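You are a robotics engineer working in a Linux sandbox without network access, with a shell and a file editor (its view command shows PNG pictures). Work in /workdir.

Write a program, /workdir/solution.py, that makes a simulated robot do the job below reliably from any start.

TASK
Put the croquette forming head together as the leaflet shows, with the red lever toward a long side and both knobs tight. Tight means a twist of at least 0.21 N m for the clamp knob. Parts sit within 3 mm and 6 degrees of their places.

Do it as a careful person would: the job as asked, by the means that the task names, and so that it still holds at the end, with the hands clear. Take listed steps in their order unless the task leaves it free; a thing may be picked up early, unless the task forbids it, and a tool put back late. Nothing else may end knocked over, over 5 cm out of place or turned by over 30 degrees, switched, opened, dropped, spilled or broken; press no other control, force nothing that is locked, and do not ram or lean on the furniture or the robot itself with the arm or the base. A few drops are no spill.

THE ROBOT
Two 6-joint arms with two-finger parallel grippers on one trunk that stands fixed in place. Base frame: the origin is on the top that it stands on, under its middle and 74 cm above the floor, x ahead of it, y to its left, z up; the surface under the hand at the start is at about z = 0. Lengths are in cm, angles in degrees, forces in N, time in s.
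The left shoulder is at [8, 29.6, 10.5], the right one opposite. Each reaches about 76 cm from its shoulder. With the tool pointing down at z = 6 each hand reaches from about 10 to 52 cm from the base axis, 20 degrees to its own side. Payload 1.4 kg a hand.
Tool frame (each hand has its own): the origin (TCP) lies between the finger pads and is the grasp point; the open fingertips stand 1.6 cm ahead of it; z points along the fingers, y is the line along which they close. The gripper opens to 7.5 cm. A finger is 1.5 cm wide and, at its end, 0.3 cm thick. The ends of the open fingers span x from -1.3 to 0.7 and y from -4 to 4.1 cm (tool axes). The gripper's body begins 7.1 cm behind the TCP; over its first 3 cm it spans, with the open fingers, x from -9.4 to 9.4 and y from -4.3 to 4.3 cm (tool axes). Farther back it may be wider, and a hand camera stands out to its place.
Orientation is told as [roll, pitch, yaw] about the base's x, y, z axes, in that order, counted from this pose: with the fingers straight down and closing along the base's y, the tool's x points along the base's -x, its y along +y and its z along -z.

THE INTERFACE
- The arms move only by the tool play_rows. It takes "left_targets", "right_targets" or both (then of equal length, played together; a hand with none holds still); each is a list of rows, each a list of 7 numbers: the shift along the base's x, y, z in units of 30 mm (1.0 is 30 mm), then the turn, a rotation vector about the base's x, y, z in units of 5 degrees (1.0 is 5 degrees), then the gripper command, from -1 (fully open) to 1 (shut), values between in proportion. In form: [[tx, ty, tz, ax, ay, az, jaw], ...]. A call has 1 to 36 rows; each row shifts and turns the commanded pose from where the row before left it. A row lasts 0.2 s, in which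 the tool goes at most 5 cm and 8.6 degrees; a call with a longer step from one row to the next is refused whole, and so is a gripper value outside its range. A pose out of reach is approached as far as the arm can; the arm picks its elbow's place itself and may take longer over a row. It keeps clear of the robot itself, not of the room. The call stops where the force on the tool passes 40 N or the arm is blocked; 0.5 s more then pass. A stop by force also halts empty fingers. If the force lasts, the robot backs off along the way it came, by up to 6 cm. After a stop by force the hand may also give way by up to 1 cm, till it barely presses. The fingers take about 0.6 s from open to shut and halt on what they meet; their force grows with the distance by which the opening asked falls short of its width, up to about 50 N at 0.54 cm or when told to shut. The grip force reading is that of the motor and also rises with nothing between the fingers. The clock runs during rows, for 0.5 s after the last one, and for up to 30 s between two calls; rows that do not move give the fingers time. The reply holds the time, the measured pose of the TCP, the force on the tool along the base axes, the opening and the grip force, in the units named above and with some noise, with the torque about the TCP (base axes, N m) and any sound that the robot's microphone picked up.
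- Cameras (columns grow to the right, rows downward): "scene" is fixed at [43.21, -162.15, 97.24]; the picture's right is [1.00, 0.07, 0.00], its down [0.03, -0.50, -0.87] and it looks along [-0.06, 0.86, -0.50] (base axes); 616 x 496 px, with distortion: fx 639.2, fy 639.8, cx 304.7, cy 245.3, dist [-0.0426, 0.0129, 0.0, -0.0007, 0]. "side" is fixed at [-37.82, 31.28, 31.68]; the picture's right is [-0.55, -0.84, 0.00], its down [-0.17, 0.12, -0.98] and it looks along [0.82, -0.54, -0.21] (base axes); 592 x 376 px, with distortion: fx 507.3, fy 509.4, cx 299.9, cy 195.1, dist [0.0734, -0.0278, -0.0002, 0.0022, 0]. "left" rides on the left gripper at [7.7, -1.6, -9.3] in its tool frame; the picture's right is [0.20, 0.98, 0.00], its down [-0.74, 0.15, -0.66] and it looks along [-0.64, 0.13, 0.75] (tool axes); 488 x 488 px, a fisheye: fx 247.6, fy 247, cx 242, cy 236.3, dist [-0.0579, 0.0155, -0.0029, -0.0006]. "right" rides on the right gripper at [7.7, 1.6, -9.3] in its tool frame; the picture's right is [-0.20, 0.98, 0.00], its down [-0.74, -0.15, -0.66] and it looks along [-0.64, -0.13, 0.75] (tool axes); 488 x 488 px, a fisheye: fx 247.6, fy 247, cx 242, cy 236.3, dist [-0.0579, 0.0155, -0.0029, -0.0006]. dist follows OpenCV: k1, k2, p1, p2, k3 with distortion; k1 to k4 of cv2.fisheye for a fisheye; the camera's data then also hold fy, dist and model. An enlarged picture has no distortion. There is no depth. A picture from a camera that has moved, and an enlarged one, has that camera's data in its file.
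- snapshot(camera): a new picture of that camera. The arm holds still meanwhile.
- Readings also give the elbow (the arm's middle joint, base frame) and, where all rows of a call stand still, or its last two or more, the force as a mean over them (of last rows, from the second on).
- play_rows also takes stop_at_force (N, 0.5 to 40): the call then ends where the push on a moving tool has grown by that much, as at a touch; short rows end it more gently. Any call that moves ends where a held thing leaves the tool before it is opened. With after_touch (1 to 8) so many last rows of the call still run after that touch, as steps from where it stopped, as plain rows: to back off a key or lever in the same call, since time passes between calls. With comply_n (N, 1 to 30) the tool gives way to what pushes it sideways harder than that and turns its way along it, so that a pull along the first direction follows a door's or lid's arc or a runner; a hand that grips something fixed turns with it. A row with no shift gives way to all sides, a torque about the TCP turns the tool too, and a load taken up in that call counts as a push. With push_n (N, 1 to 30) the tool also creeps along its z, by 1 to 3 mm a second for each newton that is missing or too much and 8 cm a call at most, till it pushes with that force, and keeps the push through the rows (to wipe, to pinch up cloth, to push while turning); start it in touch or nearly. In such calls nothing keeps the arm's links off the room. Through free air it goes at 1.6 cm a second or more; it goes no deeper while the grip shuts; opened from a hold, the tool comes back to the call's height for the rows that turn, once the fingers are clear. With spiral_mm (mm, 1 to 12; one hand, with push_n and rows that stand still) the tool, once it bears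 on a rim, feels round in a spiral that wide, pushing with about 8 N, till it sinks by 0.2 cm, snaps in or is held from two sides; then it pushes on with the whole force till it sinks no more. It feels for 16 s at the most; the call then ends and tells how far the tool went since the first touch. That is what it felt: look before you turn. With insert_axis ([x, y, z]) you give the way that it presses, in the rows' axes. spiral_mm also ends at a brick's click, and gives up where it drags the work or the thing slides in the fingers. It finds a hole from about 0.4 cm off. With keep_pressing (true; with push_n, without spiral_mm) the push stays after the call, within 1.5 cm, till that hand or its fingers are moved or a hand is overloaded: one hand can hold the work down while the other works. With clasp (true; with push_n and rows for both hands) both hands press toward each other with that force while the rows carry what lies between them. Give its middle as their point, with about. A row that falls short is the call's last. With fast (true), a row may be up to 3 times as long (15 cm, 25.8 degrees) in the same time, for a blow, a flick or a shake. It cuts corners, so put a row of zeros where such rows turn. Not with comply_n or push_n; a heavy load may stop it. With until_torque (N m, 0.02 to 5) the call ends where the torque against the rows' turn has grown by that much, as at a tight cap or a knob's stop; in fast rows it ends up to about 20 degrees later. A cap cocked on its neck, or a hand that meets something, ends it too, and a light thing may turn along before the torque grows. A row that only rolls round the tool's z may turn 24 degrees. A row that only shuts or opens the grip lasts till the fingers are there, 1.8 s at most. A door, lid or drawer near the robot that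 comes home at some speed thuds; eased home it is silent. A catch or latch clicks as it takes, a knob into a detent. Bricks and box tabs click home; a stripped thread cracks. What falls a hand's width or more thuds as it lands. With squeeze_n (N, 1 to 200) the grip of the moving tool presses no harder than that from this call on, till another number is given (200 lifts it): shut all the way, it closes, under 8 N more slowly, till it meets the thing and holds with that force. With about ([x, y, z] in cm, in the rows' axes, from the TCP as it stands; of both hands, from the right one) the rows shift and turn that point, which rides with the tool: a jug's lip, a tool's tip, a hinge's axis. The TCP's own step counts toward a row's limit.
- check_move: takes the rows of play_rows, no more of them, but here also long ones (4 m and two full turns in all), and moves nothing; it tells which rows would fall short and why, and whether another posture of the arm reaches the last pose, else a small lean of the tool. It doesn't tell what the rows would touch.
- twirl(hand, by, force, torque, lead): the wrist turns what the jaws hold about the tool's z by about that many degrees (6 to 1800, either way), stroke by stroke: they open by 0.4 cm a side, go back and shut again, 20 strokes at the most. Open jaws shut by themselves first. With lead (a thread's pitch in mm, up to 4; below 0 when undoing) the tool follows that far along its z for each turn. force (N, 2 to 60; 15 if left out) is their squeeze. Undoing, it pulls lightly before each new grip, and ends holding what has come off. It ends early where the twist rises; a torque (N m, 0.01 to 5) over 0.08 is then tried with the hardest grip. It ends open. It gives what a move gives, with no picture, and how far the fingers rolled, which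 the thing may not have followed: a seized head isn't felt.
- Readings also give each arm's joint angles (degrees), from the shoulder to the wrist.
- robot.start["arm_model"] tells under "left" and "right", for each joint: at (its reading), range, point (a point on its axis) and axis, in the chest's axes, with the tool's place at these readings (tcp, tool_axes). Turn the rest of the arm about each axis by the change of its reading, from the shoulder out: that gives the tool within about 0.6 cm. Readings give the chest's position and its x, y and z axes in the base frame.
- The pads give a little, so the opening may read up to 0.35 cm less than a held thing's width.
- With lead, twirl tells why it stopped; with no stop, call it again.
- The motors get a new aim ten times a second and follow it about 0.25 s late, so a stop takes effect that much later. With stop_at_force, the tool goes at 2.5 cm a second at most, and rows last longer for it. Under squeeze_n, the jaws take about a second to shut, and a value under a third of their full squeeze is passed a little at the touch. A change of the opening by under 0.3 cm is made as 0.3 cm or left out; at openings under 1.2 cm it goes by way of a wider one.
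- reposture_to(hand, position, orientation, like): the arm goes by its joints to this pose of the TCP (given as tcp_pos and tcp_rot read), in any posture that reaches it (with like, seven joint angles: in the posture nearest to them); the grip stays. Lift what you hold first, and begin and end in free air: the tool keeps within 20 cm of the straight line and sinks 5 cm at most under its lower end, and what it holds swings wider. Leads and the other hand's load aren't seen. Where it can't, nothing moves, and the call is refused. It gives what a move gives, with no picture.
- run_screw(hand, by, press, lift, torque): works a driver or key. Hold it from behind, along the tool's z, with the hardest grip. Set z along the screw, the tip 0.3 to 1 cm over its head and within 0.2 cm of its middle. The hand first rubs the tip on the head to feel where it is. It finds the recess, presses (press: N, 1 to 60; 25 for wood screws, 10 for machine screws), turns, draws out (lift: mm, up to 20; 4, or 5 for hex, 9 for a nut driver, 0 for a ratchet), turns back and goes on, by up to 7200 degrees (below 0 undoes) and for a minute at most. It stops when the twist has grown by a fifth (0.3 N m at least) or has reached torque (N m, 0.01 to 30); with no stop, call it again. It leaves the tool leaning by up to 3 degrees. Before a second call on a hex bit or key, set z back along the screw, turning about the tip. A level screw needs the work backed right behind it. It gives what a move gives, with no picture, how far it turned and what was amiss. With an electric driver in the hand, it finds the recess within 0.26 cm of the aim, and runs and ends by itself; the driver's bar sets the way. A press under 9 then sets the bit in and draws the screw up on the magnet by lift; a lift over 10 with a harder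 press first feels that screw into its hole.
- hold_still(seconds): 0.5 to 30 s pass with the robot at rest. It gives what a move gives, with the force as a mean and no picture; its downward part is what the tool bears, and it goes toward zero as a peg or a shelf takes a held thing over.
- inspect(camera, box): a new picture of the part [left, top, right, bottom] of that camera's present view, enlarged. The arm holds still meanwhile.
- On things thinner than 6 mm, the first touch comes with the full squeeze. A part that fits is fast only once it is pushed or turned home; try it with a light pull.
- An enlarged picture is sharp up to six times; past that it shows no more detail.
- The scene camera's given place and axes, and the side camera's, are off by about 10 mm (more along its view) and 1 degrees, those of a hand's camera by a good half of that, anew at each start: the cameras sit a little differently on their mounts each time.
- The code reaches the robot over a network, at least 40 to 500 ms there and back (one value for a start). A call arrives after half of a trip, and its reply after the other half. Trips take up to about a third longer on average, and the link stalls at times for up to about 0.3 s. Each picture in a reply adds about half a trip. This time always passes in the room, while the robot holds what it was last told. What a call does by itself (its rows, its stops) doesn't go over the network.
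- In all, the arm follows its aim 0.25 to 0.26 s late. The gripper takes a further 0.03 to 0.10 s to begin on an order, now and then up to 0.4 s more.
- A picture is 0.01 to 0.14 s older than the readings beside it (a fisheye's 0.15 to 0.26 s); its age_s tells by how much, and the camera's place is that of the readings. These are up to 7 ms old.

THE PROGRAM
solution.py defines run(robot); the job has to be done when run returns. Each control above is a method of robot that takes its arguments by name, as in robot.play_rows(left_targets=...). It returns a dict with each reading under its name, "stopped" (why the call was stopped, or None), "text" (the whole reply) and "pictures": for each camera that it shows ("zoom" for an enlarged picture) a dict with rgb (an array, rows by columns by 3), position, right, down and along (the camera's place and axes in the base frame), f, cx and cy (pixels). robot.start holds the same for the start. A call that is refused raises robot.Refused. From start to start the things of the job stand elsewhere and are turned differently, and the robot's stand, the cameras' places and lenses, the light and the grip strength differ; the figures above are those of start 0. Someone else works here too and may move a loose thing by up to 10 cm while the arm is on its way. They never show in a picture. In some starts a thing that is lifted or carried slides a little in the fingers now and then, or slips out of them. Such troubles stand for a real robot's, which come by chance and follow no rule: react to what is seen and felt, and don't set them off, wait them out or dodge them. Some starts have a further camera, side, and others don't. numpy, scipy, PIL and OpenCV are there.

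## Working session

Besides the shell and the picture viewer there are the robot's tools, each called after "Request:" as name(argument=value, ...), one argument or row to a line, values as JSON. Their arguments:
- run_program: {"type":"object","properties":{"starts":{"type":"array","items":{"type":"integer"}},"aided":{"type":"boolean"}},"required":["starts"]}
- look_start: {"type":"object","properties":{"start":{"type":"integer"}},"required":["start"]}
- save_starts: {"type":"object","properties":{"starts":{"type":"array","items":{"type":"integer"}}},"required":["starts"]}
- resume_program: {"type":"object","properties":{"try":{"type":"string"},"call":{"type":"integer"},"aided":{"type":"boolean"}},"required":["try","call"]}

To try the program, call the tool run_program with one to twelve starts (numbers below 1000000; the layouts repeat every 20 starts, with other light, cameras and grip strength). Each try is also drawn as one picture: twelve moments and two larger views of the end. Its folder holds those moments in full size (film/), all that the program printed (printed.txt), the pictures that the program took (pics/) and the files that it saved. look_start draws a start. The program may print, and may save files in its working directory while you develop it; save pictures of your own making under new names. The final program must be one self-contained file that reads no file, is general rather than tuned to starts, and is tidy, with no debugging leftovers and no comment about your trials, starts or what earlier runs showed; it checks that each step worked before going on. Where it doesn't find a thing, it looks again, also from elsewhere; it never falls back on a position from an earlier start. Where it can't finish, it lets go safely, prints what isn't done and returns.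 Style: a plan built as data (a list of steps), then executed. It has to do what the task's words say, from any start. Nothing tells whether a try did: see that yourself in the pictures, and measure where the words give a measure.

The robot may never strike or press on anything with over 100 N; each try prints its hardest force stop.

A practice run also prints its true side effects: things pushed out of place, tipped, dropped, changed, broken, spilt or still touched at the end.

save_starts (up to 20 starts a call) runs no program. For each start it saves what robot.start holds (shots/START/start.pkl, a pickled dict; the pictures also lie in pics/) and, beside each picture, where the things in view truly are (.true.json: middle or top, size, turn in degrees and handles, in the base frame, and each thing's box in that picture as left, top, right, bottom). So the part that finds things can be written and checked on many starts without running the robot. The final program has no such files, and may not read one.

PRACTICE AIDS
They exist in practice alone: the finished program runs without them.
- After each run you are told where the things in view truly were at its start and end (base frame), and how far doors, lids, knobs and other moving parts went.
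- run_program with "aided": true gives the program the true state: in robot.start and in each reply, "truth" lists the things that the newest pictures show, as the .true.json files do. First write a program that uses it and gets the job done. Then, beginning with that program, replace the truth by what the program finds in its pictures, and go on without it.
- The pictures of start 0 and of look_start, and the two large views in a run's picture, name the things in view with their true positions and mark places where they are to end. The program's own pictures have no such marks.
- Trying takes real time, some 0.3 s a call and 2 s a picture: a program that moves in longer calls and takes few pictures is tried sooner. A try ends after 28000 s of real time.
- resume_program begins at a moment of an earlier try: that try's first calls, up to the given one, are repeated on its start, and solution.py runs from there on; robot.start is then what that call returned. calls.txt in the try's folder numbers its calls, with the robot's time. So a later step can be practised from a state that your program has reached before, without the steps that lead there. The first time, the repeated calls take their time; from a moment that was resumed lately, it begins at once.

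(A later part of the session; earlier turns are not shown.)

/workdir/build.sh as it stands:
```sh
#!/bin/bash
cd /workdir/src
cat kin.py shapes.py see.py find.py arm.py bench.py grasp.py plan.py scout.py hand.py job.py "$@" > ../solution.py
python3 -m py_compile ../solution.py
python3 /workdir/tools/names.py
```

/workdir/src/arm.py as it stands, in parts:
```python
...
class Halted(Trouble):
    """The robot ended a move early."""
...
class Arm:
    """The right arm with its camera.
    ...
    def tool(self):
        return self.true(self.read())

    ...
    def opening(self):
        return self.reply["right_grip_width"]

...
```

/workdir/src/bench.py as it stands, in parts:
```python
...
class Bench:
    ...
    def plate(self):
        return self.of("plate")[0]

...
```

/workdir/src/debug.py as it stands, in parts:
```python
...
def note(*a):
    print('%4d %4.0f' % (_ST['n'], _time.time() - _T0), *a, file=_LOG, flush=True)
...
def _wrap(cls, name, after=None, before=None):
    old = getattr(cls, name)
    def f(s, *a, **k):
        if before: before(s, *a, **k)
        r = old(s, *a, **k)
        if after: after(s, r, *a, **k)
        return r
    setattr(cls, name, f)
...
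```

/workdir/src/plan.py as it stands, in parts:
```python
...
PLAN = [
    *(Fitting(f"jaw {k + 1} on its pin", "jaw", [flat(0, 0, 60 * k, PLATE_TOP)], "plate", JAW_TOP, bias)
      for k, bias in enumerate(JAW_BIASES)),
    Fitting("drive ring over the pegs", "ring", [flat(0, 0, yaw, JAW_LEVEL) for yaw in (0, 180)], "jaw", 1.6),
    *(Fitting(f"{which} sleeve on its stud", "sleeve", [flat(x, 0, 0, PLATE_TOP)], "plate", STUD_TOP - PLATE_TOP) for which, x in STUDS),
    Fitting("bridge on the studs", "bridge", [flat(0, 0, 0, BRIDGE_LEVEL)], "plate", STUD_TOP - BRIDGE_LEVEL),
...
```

```bash
cd /workdir && ./build.sh debug.py cfg.py; cat src/cfg.py; cat tools/t15.py; echo ------; cat tools/t24.py; cat tools/dev.py; cat tools/ov.py
```

```text
# offline: planner + routes over the layouts
exec(open('/workdir/tools/dev.py').read())
import time
st=pickle.load(open(f'shots/0/start.pkl','rb'))
class R:
    start=st
    class Refused(Exception):pass
def fake(job):
    arm=job.arm;arm.rows=0;arm.top=0
    def pj(path,**k):
        if any(q is None for q in path): raise Trouble('out of reach')
        P=[arm.aim]+[arm.chain.forward(q) for q in path];rows=np.array(rows_along(P,0))
        if min(arm.chain.margins(q).min() for q in path)<-0.5: print('  LIMIT',min(arm.chain.margins(q).min() for q in path))
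        if np.linalg.norm(rows[:,:3],axis=1).max()*3>5 or np.linalg.norm(rows[:,3:6],axis=1).max()*5>8.6:print('  STEP')
        arm.emin=min([getattr(arm,'emin',99)]+[np.degrees(q[2]) for q in path]);arm.aim=P[-1];arm.rows+=len(path);arm.top=max(arm.top,max(p[2,3] for p in P))
    arm.play_joints=pj;arm.opening=lambda:arm.asked;arm.read=lambda:arm.aim
def bench_of(job,s):
    b=job.bench
    for t in truth(s):
        if t['name'] in KIND:b.add(KIND[t['name']],true_pose(t))
        elif 'leaflet' in t['name']:b.fixtures.append((SHAPES['leaflet'],flat(*t['centre'][:2],t['yaw'])@flat(0,-9.65)))
    return b
if __name__=='__main__':
  for s in (map(int,sys.argv[1:]) if len(sys.argv)>1 else range(20)):
    job=Job(R);arm=job.arm;fake(job);t0=time.time();b=bench_of(job,s);out=[]
    fs=[f for k in (s,s+20,s+40) for f in glob.glob(f'/workdir/runs/0[2-9]*_start{k}/state1.pkl')]
    if fs:
        arm.offsets=pickle.load(open(fs[-1],'rb'))['offsets'];o=arm.station(*arm.polar(b.plate.T[:3,3]),5);arm.shift=(o-arm.true(o))[:3,3]*(1,1,0);out.append(str(arm.shift[:2].round(1)))
        for p in b.parts:p.T=pose(p=-arm.shift)@p.T
        b.fixtures[1]=(b.fixtures[1][0],pose(p=-arm.shift)@b.fixtures[1][1])
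    for stn in NEAR_LOOKS+FAR_LOOKS: job.scout.go(arm.station(*stn))
    def carry(g,rise):
        gr=g.grip;arm.top=0
        job.hand.reach(arm.above(g.part.T@g.hand,3.0)@BACK_OFF,gr.width+PICK_GAP);H=likely_holds(inv(g.hand),apply(g.hand,GRIP_POINT))[1];job.hand.part,job.hand.hold=g.part,H;arm.asked=0.0;arm.opening=lambda:gr.width
        job.hand.carry(raised(g.target,rise)@inv(H));arm.opening=lambda:arm.asked;arm.asked=gr.width+.8;g.part.T=g.target;job.hand.part=None;arm.aim=arm.chain.forward(arm.joints(raised(g.target@inv(H),gr.rise+.5)))
    def d(g,T):
        G=T@g.hand;return '%d/%d/e%d/r%d'%(tilt_of(G),np.degrees(arm.joints(G)[5]),np.degrees(arm.joints(G)[2]),np.degrees(np.arcsin(G[2,1])))
    for step in PLAN:
      try:
        if isinstance(step,Screwing):
            if g is None: continue
            k=best_stroke(arm,b,g.part);out.append('(%d/%d)'%(10*len(k)-10,tilt_of(k[0])));continue
        tg=[b.plate.T@x for x in step.seats]
        o=step.kind[0]
        for _ in range(3):
            g,direct=choose_grasp(arm,b,b.loose(step.kind),tg,step.depth+1.2)
            if direct: break
            o+='[%s %.1f]'%(d(g,g.part.T),g.cost);carry(g,4)
        if g is NO_GRASP or not direct: out.append(o+':FAIL');continue
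        o+=':%s %.1f'%(d(g,g.part.T),g.cost) if g.cost>2 or arm.stretch(g.part.T@g.hand) or step.kind=='ring' else '';carry(g,step.depth+1.4);g.part.seat=inv(b.plate.T)@g.target
        out.append(o+('^%d'%arm.top if arm.top>16 else ''))
      except Trouble as e:
        import traceback;os.environ.get("TB") and traceback.print_exc();out.append(o+':TROUBLE(%s r%d)'%(e,arm.polar(g.part.middle())[1]));job.hand.part=None;g.part.T=g.target;g.part.seat=inv(b.plate.T)@g.target
    print(s,'%.0fs'%(time.time()-t0),arm.rows,'emin %d'%arm.emin,' '.join(out),flush=True)
------
# righting planner over places and headings
exec(open('/workdir/tools/t15.py').read().split("if __name__")[0])
job=Job(R);arm=job.arm;fake(job);b=bench_of(job,14)
for p in list(b.parts):
    if p.kind!='plate': b.forget(p)
def d(G): return '%d/y%d/r%d'%(tilt_of(G)*np.sign(-G[2,0]),np.degrees(arm.joints(G)[5]),np.degrees(np.arcsin(G[2,1])))
for kind in sys.argv[1:]:
  for r,az in ((20,40),(34,62),(46,62),(54,-15)):
    for h in (0,60,90,120,180):
        p=b.add(kind,resting(kind,*(arm.chain.base[:2]+polar(r,az)),az+h,True));t=time.time();o=''
        for k in range(3):
            g=righting_grasp(arm,b,p)
            if g is NO_GRASP:o+=' FAIL';break
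            o+=' [%.1f %s -> %s r%d]'%(g.cost,d(p.T@g.hand),d(g.target@g.hand),arm.polar(g.target[:3,3])[1]);p.T=laid_flat(kind,g.target)
            if not has_fallen(p.T):break
        print(kind,r,h,'%.0fs'%(time.time()-t),o,flush=True);b.forget(p)
import json,pickle,glob,sys,os
sys.path.insert(0,'/workdir/tools')
for _f in ['kin','shapes','see','find','arm','bench','grasp','plan','scout','hand','job']: exec(open(f'/workdir/src/{_f}.py').read())
from PIL import Image
from mont import mont
np.set_printoptions(precision=3,suppress=True,linewidth=200)
def loadpic(fn):
    c=json.load(open(fn.replace('.png','.json')));c['rgb']=np.array(Image.open(fn).convert('RGB'));return c
def truth(s):
    th={}
    for f in glob.glob(f'/workdir/shots/{s%20}/pics/*.true.json'):
        for t in json.load(open(f))['things']: th[(t['name'],tuple(t['centre']))]=t
    return list(th.values())
def draw(view,items,scale=2,im=None):
    im=cv2.resize(view.rgb,None,fx=scale,fy=scale,interpolation=cv2.INTER_CUBIC) if im is None else im
    for k,(bodies,X,*rest) in enumerate(items):
        e=Edges(view,bodies,X,rest[0] if rest else (),most=900)
        if len(e.P)==0: continue
        for u in (view.project(apply(X,e.P))+.5)*scale-.5:
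            cv2.circle(im,(int(round(u[0]*16)),int(round(u[1]*16))),10,[(255,0,0),(0,255,255),(255,0,255),(0,255,0)][k%4],-1,cv2.LINE_AA,4)
    return Image.fromarray(im)
I4=np.eye(4)
KIND={'forming head plate':'plate','iris jaw':'jaw','drive ring':'ring','bridge plate':'bridge','spacer sleeve':'sleeve','clamp knob':'knob','dough nozzle':'nozzle','filling tube':'tube'}
def true_pose(t):
    k=KIND[t['name']];T=flat(*t['centre'][:2],t['yaw'])
    return T@flat(*{'jaw':(-3.0,-.85),'ring':(0,2.15)}.get(k,(0,0)))
def mkview(d):
    v=View.__new__(View);v.__dict__.update(d);v.image=cv2.GaussianBlur(((v.rgb.astype(np.float32)+8)/128)**GAMMA,(0,0),.7);v.field=(None,None);v.hidden=[];return v
def mkarm(model,chest,given):
    a=Arm.__new__(Arm);a.chain=Chain({'arm_model':model,'chest position':chest},'right');a.given_mount=a.mount=given;a.offsets=np.zeros(6);return a
# overlay: python3 tools/ov.py RUN v1 v2 ...
exec(open('/workdir/tools/dev.py').read())
def load(run):
    V,F,C=pickle.load(open(f'{run}/dbg.pkl','rb'))
    fs=sorted(f for f in glob.glob(f'{run}/pics/*.png') if '/000_' not in f and ('zoom' in f or 'right' in f))
    return V,F,C,fs[-len(V):]
def getview(V,fs,i):
    v=View(loadpic(fs[i]));v.__dict__.update(V[i]);v.hidden=[(gripper_shape(v.opening),inv(V[i]['mount']))];return v
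if __name__=='__main__' and len(sys.argv)>2:
    run=glob.glob(f'/workdir/runs/{sys.argv[1]}*')[0];V,F,C,fs=load(run);ims=[]
    for a in sys.argv[2:]:
        i=int(a.rstrip('r'));v=getview(V,fs,i);B=lambda L:[(SHAPES[k],b) for k,b in L]
        ims.append(draw(v,[(B(f[1]),f[2],B(f[3])) for f in F if f[0]==i and f[1] and a[-1]!='r'],scale=1.5 if len(sys.argv)>3 else 2))
    mont(ims,'/tmp/a.png',min(len(ims),2 if len(ims)<5 else 3))
```

```bash
cd /workdir && (timeout 560 python3 tools/t15.py 0 1 2 3 4 5 6 7 8 9 > /tmp/t15a.txt 2>&1 &  timeout 560 python3 tools/t15.py 10 11 12 13 14 15 16 17 18 19 > /tmp/t15b.txt 2>&1; wait); cat /tmp/t15a.txt /tmp/t15b.txt
```

```text
0 41s 850 emin 41 [0.1 0.7] j j j j j j r:14/7/e64/r0 1.3 s s b k (180/0) k (160/14) n[45/45/e52/r0 1.5] t[45/-37/e48/r0 1.5]^16
1 24s 820 emin 40 [-0.7 -0.4] j j j j j j:24/-42/e146/r0 2.5 r:14/-5/e54/r0 0.7 s s b k (180/0) k (180/7) n[42/0/e55/r0 1.3] t^16
2 23s 821 emin 45 [1.  0.3] j j j j j j r:14/10/e50/r0 0.8 s s b k (180/0) k (180/0) n[45/1/e57/r0 1.4] t^16
3 17s 775 emin 43 [ 1.  -0.3] j j j j j j r:19/35/e58/r0 1.4 s s b k (120/19) k (180/0) n t^16
4 16s 794 emin 42 [ 1.7 -0.8] j j j j j j r:19/-19/e56/r0 1.0 s s b k (180/0) k (160/7) n t^17
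5 13s 768 emin 40 [-0.1  0.3] j j j j j j r:7/13/e73/r0 0.6 s s b k (180/0) k (180/0) n t^16
6 25s 828 emin 40 [-0.2 -0.3] j j j j:14/-27/e43/r0 0.9 j j:19/-60/e47/r0 2.3 r:14/-14/e52/r0 1.0 s s b k (180/0) k[42/-28/e49/r0 1.3] (180/7) n t^16
7 28s 903 emin 49 [1.4 0.8] j j j j j j[32/-7/e57/r0 1.0] r[14/-19/e54/r0 0.6]:14/-59/e116/r0 1.1 s s b k (180/0) k (150/32) n[50/-35/e57/r0 1.6] t^17
8 38s 821 emin 43 [0.3 0.6] j j j j j j:7/40/e149/r0 2.9 r:19/31/e45/r0 1.4 s s b k (180/7) k[52/33/e47/r21 3.6] (120/25) n t^16
9 19s 767 emin 40 [-0.8 -0.3] j j j j j j r:14/0/e63/r0 1.9 s s b k (180/0) k (160/14) n[38/-37/e43/r0 1.3] t:19/3/e41/r0 1.0^16
10 17s 752 emin 48 [1.4 1. ] j j j j j j r:19/-6/e51/r0 1.7 s s b k (180/0) k (180/0) n t^16
11 17s 764 emin 43 [0.4 0.4] j j j j j j r:14/5/e63/r0 0.7 s s b k (180/0) k (180/7) n t^16
12 25s 798 emin 40 [-0.4  0.4] j j j j j j r:14/-3/e78/r0 1.3 s s b k (180/0) k (180/7) n[38/-3/e53/r0 1.1] t^16
13 19s 854 emin 40 [-0.8 -0.7] j j j j j j r[11/101/e42/r0 1.7]:7/-18/e123/r0 0.8 s s b k (180/0) k:19/-2/e43/r0 0.7 (180/7) n t^16
14 22s 783 emin 40 [-1.6  0.1] j j j j j j r:19/-20/e48/r0 1.5 s s b k (180/0) k:19/5/e41/r0 1.0 (180/7) n[38/-2/e49/r0 1.4] t
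15 19s 877 emin 43 [0.5 0.2] j j j j j j[24/19/e142/r0 1.4] r:14/0/e50/r0 1.2 s s[42/0/e54/r0 1.3] b k (180/0) k:7/-17/e56/r0 2.6 (180/7) n t^16
16 21s 859 emin 47 [1.7 0.7] j j j j j j r:14/-9/e75/r0 0.8 s s[45/-8/e58/r0 1.4] b k (180/0) k (180/0) n[32/-2/e60/r0 1.0] t^16
17 18s 855 emin 45 [1.2 0.7] j j j j j j r[19/20/e54/r0 0.7]:7/86/e113/r0 1.7 s s b k (180/0) k (180/0) n t^16
18 29s 839 emin 40 [-1.   0.2] j j j j j j r:0/-112/e42/r0 2.8 s s b k (180/0) k (180/0) n[32/0/e53/r0 1.0] t[47/0/e48/r0 1.4]^16
19 22s 869 emin 40 [-1.1  0.3] j j j j j j[19/-5/e55/r0 0.6] r:7/17/e46/r0 0.7 s s b k (180/0) k (180/7) n[42/-31/e47/r0 1.4] t^16
```

```bash
cd /workdir && ls runs | tail -60 | tr '\n' ' '; echo; grep -H "STOPPED\|TROUBLE" runs/02[2-5]_*/log.txt | cut -c1-220 | head -70
```

```text
013_start5 013_start8 014_start0 014_start15 014_start4 014_start8 015_start0 015_start15 015_start17 015_start4 016_start0 016_start13 016_start17 016_start3 016_start4 016_start5 017_start0 017_start17 017_start18 017_start3 017_start4 018_start8 019_start13 019_start2 020_start20 020_start21 020_start22 020_start23 020_start24 020_start25 020_start26 020_start27 020_start28 020_start29 020_start30 020_start31 021_start25 022_start28 022_start29 022_start30 022_start37 022_start43 022_start44 022_start45 022_start47 023_start47 024_start45 024_start47 025_start46 025_start48 025_start52 025_start53 025_start54 025_start55 025_start56 025_start57 025_start58 025_start59 025_start63 025_start67 
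runs/022_start28/log.txt:  96  335 TROUBLE jaw 3 on its pin: something has been moved
runs/022_start28/log.txt: 267  707 STOPPED stopped in row 5 (right hand): the held thing left the tool; the commanded pose is now the [60.22, -37.29, 5.72] w 0.0
runs/022_start28/log.txt: 267  707 TROUBLE drive ring over the pegs: the arm stopped (stopped in row 5 (right hand): the held thing left the tool; the commanded pose is now the measured one)
runs/022_start28/log.txt: 557 1999 STOPPED stopped in row 4 (right hand): the torque grew by the amount asked; the commanded pose is  [56.11, -24.38, 8.11] w 2.88
runs/022_start28/log.txt: 587 2137 TROUBLE second knob on its stud: the fingers missed the knob
runs/022_start28/log.txt: 611 2262 TROUBLE second knob on its stud: the knob is not in the hand as it should be
runs/022_start28/log.txt: 737 3196 STOPPED stopped in row 5 (right hand): the torque grew by the amount asked; the commanded pose is  [44.76, -13.67, 8.11] w 2.88
runs/022_start28/log.txt: 805 3362 TROUBLE The forming head is put together.
runs/022_start28/log.txt: 805 3362 TROUBLE calls 805 time 3362 cpu 102 MB 470
runs/022_start29/log.txt: 439 1693 STOPPED stopped in row 15 (right hand): the torque grew by the amount asked; the commanded pose is [48.31, -16.98, 8.15] w 2.86
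runs/022_start29/log.txt: 578 2841 STOPPED stopped in row 3 (right hand): the torque grew by the amount asked; the commanded pose is  [35.75, -8.56, 7.84] w 2.86
runs/022_start29/log.txt: 676 3092 TROUBLE The forming head is put together.
runs/022_start29/log.txt: 676 3092 TROUBLE calls 676 time 3092 cpu 76 MB 452
runs/022_start30/log.txt: 261  864 TROUBLE first sleeve on its stud: something has been moved
runs/022_start30/log.txt: 564 3175 STOPPED stopped in row 4 (right hand): the torque grew by the amount asked; the commanded pose is  [33.09, -7.51, 8.14] w 2.85
runs/022_start30/log.txt: 630 3366 TROUBLE The forming head is put together.
runs/022_start30/log.txt: 630 3366 TROUBLE calls 630 time 3366 cpu 74 MB 452
runs/022_start37/log.txt: 260  831 TROUBLE bridge on the studs: the hand cannot get at the bridge
runs/022_start37/log.txt: 263  859 STOPPED stopped in row 9 (right hand): the held thing left the tool; the commanded pose is now the [37.98, -14.29, 12.69] w 0.57
runs/022_start37/log.txt: 281  888 TROUBLE bridge on the studs: the base plate is not where it was
runs/022_start37/log.txt: 430 1866 STOPPED stopped in row 3 (right hand): the torque grew by the amount asked; the commanded pose is  [49.7, -32.57, 8.27] w 2.87
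runs/022_start37/log.txt: 549 3096 STOPPED stopped in row 5 (right hand): the torque grew by the amount asked; the commanded pose is  [40.61, -18.92, 8.12] w 2.87
runs/022_start37/log.txt: 612 3254 TROUBLE The forming head is put together.
runs/022_start37/log.txt: 612 3254 TROUBLE calls 612 time 3254 cpu 69 MB 466
runs/022_start43/log.txt: 110  400 TROUBLE jaw 3 on its pin: the jaw is not where it was
runs/022_start43/log.txt: 438 1734 STOPPED stopped in row 3 (right hand): the torque grew by the amount asked; the commanded pose is  [42.79, -20.92, 8.36] w 2.86
runs/022_start43/log.txt: 460 1836 TROUBLE second knob on its stud: the knob is not where it was
runs/022_start43/log.txt: 474 1869 TROUBLE second knob on its stud: the knob is not where it was
runs/022_start43/log.txt: 490 1905 TROUBLE second knob on its stud: the knob is not where it was
runs/022_start43/log.txt: 650 3099 STOPPED stopped in row 18 (right hand): the torque grew by the amount asked; the commanded pose is [49.52, -6.73, 8.71] w 2.86
runs/022_start43/log.txt: 715 3285 TROUBLE The forming head is put together.
runs/022_start43/log.txt: 715 3285 TROUBLE calls 715 time 3285 cpu 79 MB 458
runs/022_start44/log.txt: 213  702 STOPPED stopped in row 4 (right hand): the held thing left the tool; the commanded pose is now the [57.97, -45.35, 9.73] w 0.0
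runs/022_start44/log.txt: 213  702 TROUBLE drive ring over the pegs: the arm stopped (stopped in row 4 (right hand): the held thing left the tool; the commanded pose is now the measured one)
runs/022_start44/log.txt: 449 1944 STOPPED stopped in row 5 (right hand): the torque grew by the amount asked; the commanded pose is  [51.21, -35.54, 8.55] w 2.85
runs/022_start44/log.txt: 570 3130 STOPPED stopped in row 5 (right hand): the torque grew by the amount asked; the commanded pose is  [39.66, -24.43, 8.51] w 2.85
runs/022_start44/log.txt: 634 3313 TROUBLE The forming head is put together.
runs/022_start44/log.txt: 634 3313 TROUBLE calls 634 time 3313 cpu 69 MB 452
runs/022_start45/log.txt: 384 1457 STOPPED stopped in row 5 (right hand): the torque grew by the amount asked; the commanded pose is  [41.23, -19.5, 8.14] w 2.86
runs/022_start45/log.txt: 501 2533 STOPPED stopped in row 4 (right hand): the torque grew by the amount asked; the commanded pose is  [30.8, -7.66, 7.99] w 2.86
runs/022_start45/log.txt: 575 2755 TROUBLE The forming head is put together.
runs/022_start45/log.txt: 575 2755 TROUBLE calls 575 time 2755 cpu 63 MB 451
runs/022_start47/log.txt: 164  517 TROUBLE jaw 5 on its pin: the jaw does not sit right
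runs/022_start47/log.txt: 409 1150 STOPPED stopped in row 9 (right hand): the torque grew by the amount asked; the commanded pose is  [52.74, -21.68, 7.99] w 2.91
runs/022_start47/log.txt: 419 1177 TROUBLE first knob screwed tight: the fingers missed the knob
runs/022_start47/log.txt: 512 2009 STOPPED stopped in row 25 (right hand): the torque grew by the amount asked; the commanded pose is [53.65, -21.52, 8.88] w 2.9
runs/022_start47/log.txt: 537 2151 TROUBLE second knob on its stud: the knob is not where it was
runs/022_start47/log.txt: 647 3035 STOPPED stopped in row 5 (right hand): the torque grew by the amount asked; the commanded pose is  [41.83, -12.55, 8.29] w 2.85
runs/022_start47/log.txt: 730 3221 TROUBLE The forming head is put together.
runs/022_start47/log.txt: 730 3221 TROUBLE calls 730 time 3221 cpu 86 MB 470
runs/023_start47/log.txt: 166  335 TROUBLE FAILED KeyError('stop')
runs/023_start47/log.txt: 166  335 TROUBLE calls 166 time 335 cpu 45 MB 462
runs/024_start45/log.txt:   3    5 TROUBLE [ 10.  46.  41.  78.  90. -26.] [-0.1  0.7 -1.5  0.8  0.   0.3] [53.3, -23.71, 12.05] [-2.2, -0.6, -1.6] [0.0, -0.03, -0.03]
runs/024_start45/log.txt:   4    6 TROUBLE [ 10.  46.  41.  80.  90. -26.] [-0.1  0.6 -1.   0.4  0.   0.1] [52.44, -23.85, 11.76] [0.0, 0.5, 0.0] [-0.02, 0.0, 0.0]
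runs/024_start45/log.txt:   5    7 TROUBLE [ 10.  46.  41.  82.  90. -26.] [-0.2  0.4 -0.9  0.3 -0.1 -0.1] [51.63, -24.02, 11.85] [-1.9, -0.6, -0.3] [0.0, 0.02, -0.01]
runs/024_start45/log.txt:   6    7 TROUBLE [ 10.  46.  41.  84.  90. -26.] [-0.1  0.6 -0.8  0.1 -0.1 -0.1] [50.84, -24.12, 11.69] [1.9, -0.2, 0.5] [0.01, -0.02, 0.0]
runs/024_start45/log.txt:   7    8 TROUBLE [ 10.   46.   41.   85.5  90.  -26. ] [-0.1  0.4 -0.2 -0.2 -0.1 -0.1] [50.14, -24.22, 11.58] [1.5, 0.4, 1.3] [0.03, -0.01, -0.02]
runs/024_start45/log.txt:   8    9 TROUBLE [ 10.  46.  41.  87.  90. -26.] [ 0.   0.8 -1.5  0.8  0.1  0. ] [49.53, -24.3, 11.81] [-0.3, -0.7, -0.5] [0.01, -0.01, 0.03]
runs/024_start45/log.txt:  10   11 TROUBLE [ 10.  30.  62.  78.  90. -26.] [ 0.   0.7 -0.4  0.2  0.1  0.1] [45.98, -24.92, 13.87] [1.8, 1.5, 0.9] [-0.03, -0.03, -0.03]
runs/024_start45/log.txt:  11   11 TROUBLE [ 10.  30.  62.  80.  90. -26.] [-0.1  0.1  0.1 -0.5  0.   0.1] [45.25, -25.09, 14.02] [1.7, 0.3, 0.6] [0.01, -0.02, -0.04]
runs/024_start45/log.txt:  12   12 TROUBLE [ 10.  30.  62.  82.  90. -26.] [-0.1  0.2 -0.2 -0.2 -0.1  0.1] [44.39, -25.23, 14.15] [0.9, 0.5, 0.1] [-0.01, -0.04, 0.03]
runs/024_start45/log.txt:  13   13 TROUBLE [ 10.  30.  62.  84.  90. -26.] [-0.1  0.3 -0.1 -0.1  0.   0.1] [43.49, -25.38, 14.13] [0.9, -1.0, -0.6] [0.01, 0.01, 0.01]
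runs/024_start45/log.txt:  14   14 TROUBLE [ 10.   30.   62.   85.5  90.  -26. ] [ 0.   0.3 -0.2 -0.1  0.   0.1] [42.9, -25.47, 14.24] [-0.2, 0.0, 0.4] [0.0, -0.03, -0.01]
runs/024_start45/log.txt:  15   14 TROUBLE [ 10.  30.  62.  87.  90. -26.] [ 0.   0.3 -0.4  0.2  0.   0. ] [42.22, -25.59, 14.37] [-0.6, 0.3, 0.3] [0.04, -0.01, -0.01]
runs/024_start45/log.txt:  17   16 TROUBLE [10. 13. 88. 80. 90.  0.] [ 0.   0.5 -0.5  0.4  0.  -0.2] [33.96, -25.09, 13.49] [1.2, -0.3, 0.3] [-0.02, 0.02, 0.02]
runs/024_start45/log.txt:  18   17 TROUBLE [10. 13. 88. 82. 90.  0.] [ 0.   0.3 -0.2 -0.1  0.1 -0.2] [33.2, -25.23, 13.62] [0.9, 0.1, 0.0] [-0.01, -0.02, 0.01]
runs/024_start45/log.txt:  19   18 TROUBLE [10. 13. 88. 84. 90.  0.] [ 0.1  0.2 -0.1 -0.2  0.1  0. ] [32.38, -25.33, 13.8] [0.8, -0.2, 0.3] [0.0, -0.03, 0.03]
runs/024_start45/log.txt:  20   19 TROUBLE [10. 13. 88. 86. 90.  0.] [ 0.   0.   0.1 -0.3  0.  -0.1] [31.55, -25.51, 14.06] [0.8, 0.5, 0.4] [-0.06, -0.02, 0.0]
runs/024_start45/log.txt:  21   19 TROUBLE [10.  13.  88.  87.5 90.   0. ] [ 0.   0.   0.1 -0.2 -0.1 -0.1] [30.89, -25.58, 14.27] [-0.3, -0.4, 0.5] [-0.01, 0.01, -0.01]
runs/024_start45/log.txt:  22   20 TROUBLE the arm stopped (it fell short) ['right hand out of reach, approached as far as the arm can: row 1 (row 1: joint 4 at its end (1 is at the shoulder); short by 0.4 cm and 1.0 deg
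```

```bash
cd /workdir && timeout 550 python3 tools/t24.py tube 2>&1 | tail -25
```

```text
tube 20 0 2s  [1.3 -25/y0/r0 -> 57/y0/r0 r34]
tube 20 60 2s  [1.1 -25/y-33/r0 -> 57/y0/r0 r34]
tube 20 90 3s  [1.3 -25/y-53/r0 -> 57/y0/r0 r34]
tube 20 120 3s  [1.6 -25/y-78/r0 -> 57/y0/r0 r34]
tube 20 180 6s  [0.0 -7/y0/r0 -> -7/y0/r0 r30] [1.6 38/y0/r0 -> -44/y53/r0 r28]
tube 34 0 5s  [1.0 7/y0/r0 -> 7/y103/r0 r28] [1.6 -25/y81/r0 -> 57/y0/r0 r34]
tube 34 60 2s  [1.8 -25/y-41/r0 -> 57/y0/r0 r34]
tube 34 90 3s  [1.6 -25/y-66/r0 -> 57/y0/r0 r34]
tube 34 120 7s  [0.3 -7/y52/r0 -> -7/y0/r0 r30] [1.6 38/y0/r0 -> -44/y53/r0 r28]
tube 34 180 4s  [1.6 38/y0/r0 -> -44/y53/r0 r28]
tube 46 0 5s  [1.0 7/y0/r0 -> 7/y103/r0 r28] [1.6 -25/y81/r0 -> 57/y0/r0 r34]
tube 46 60 6s  [1.4 7/y-56/r0 -> 7/y103/r0 r28] [1.6 -25/y81/r0 -> 57/y0/r0 r34]
tube 46 90 3s  [2.1 -25/y-72/r0 -> 57/y0/r0 r34]
tube 46 120 5s  [2.0 -25/y-105/r0 -> 57/y0/r0 r34]
tube 46 180 3s  [1.6 38/y0/r0 -> -44/y53/r0 r28]
tube 54 0 1s  FAIL
tube 54 60 6s  [2.7 16/y-53/r-14 -> 7/y103/r0 r28] [1.6 -25/y81/r0 -> 57/y0/r0 r34]
tube 54 90 4s  [4.3 -29/y-71/r-14 -> 57/y0/r0 r34]
tube 54 120 6s  [2.0 38/y64/r0 -> -44/y53/r0 r28]
tube 54 180 4s  [1.6 38/y0/r0 -> -44/y53/r0 r28]
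```

```bash
cd /workdir && cat > src/drop.py <<'EOF'

# dev hook: open the jaws in mid-carry
_DROP = {'armed': False, 'steps': None}
_pj = Arm.play_joints
def _pj2(s, path, **k):
    if _DROP['armed'] and len(path) > 6:
        _DROP['armed'] = False
        n = max(1, int(len(path) * _DROP['rng'].uniform(0.0, DROP_UPTO)))
        _pj(s, path[:n], **k)
        s.asked = s.opening() + 1.5
        _pj(s, path[n:n + 4], **k)
        note('DROPPED at', s.tool()[:3, 3], 'plate', _ST['job'].bench.plate.T[:2, 3])
        s.asked = 0.0
        _pj(s, path[n + 3:n + 4], **k)
        raise Halted('dropped')
    _pj(s, path, **k)
Arm.play_joints = _pj2
def _stock2(job, step, troubled):
    _ST['job'], _ST['step'] = job, step
    if _DROP['steps'] is None:
        _DROP['rng'] = rng = np.random.default_rng(int(abs(_ST['start']['right_tcp_pos'][0] * 1000 + _ST['start']['right_force'][0] * 77 + _ST['start']['left_force'][1] * 1300)))
        kinds = rng.choice(DROP_KINDS, DROP_COUNT, replace=False)
        _DROP['steps'] = {rng.choice([s.name for s in PLAN if getattr(s, 'kind', '') == k]) for k in kinds}
        note('WILL DROP', _DROP['steps'])
_wrap(Job, 'take_stock', None, _stock2)
def _arm_drop(hand, T):
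    if _ST['step'].name in _DROP['steps']:
        _DROP['steps'].discard(_ST['step'].name); _DROP['armed'] = True
_wrap(Hand, 'carry', None, _arm_drop)
EOF
cat > src/cfg.py <<'EOF'
SKIP = (11, 13)
DROP_KINDS = ['jaw', 'ring', 'sleeve', 'bridge', 'knob', 'nozzle', 'tube']; DROP_COUNT = 4; DROP_UPTO = 0.45
EOF
./build.sh debug.py drop.py cfg.py
```

```text
(no output)
```

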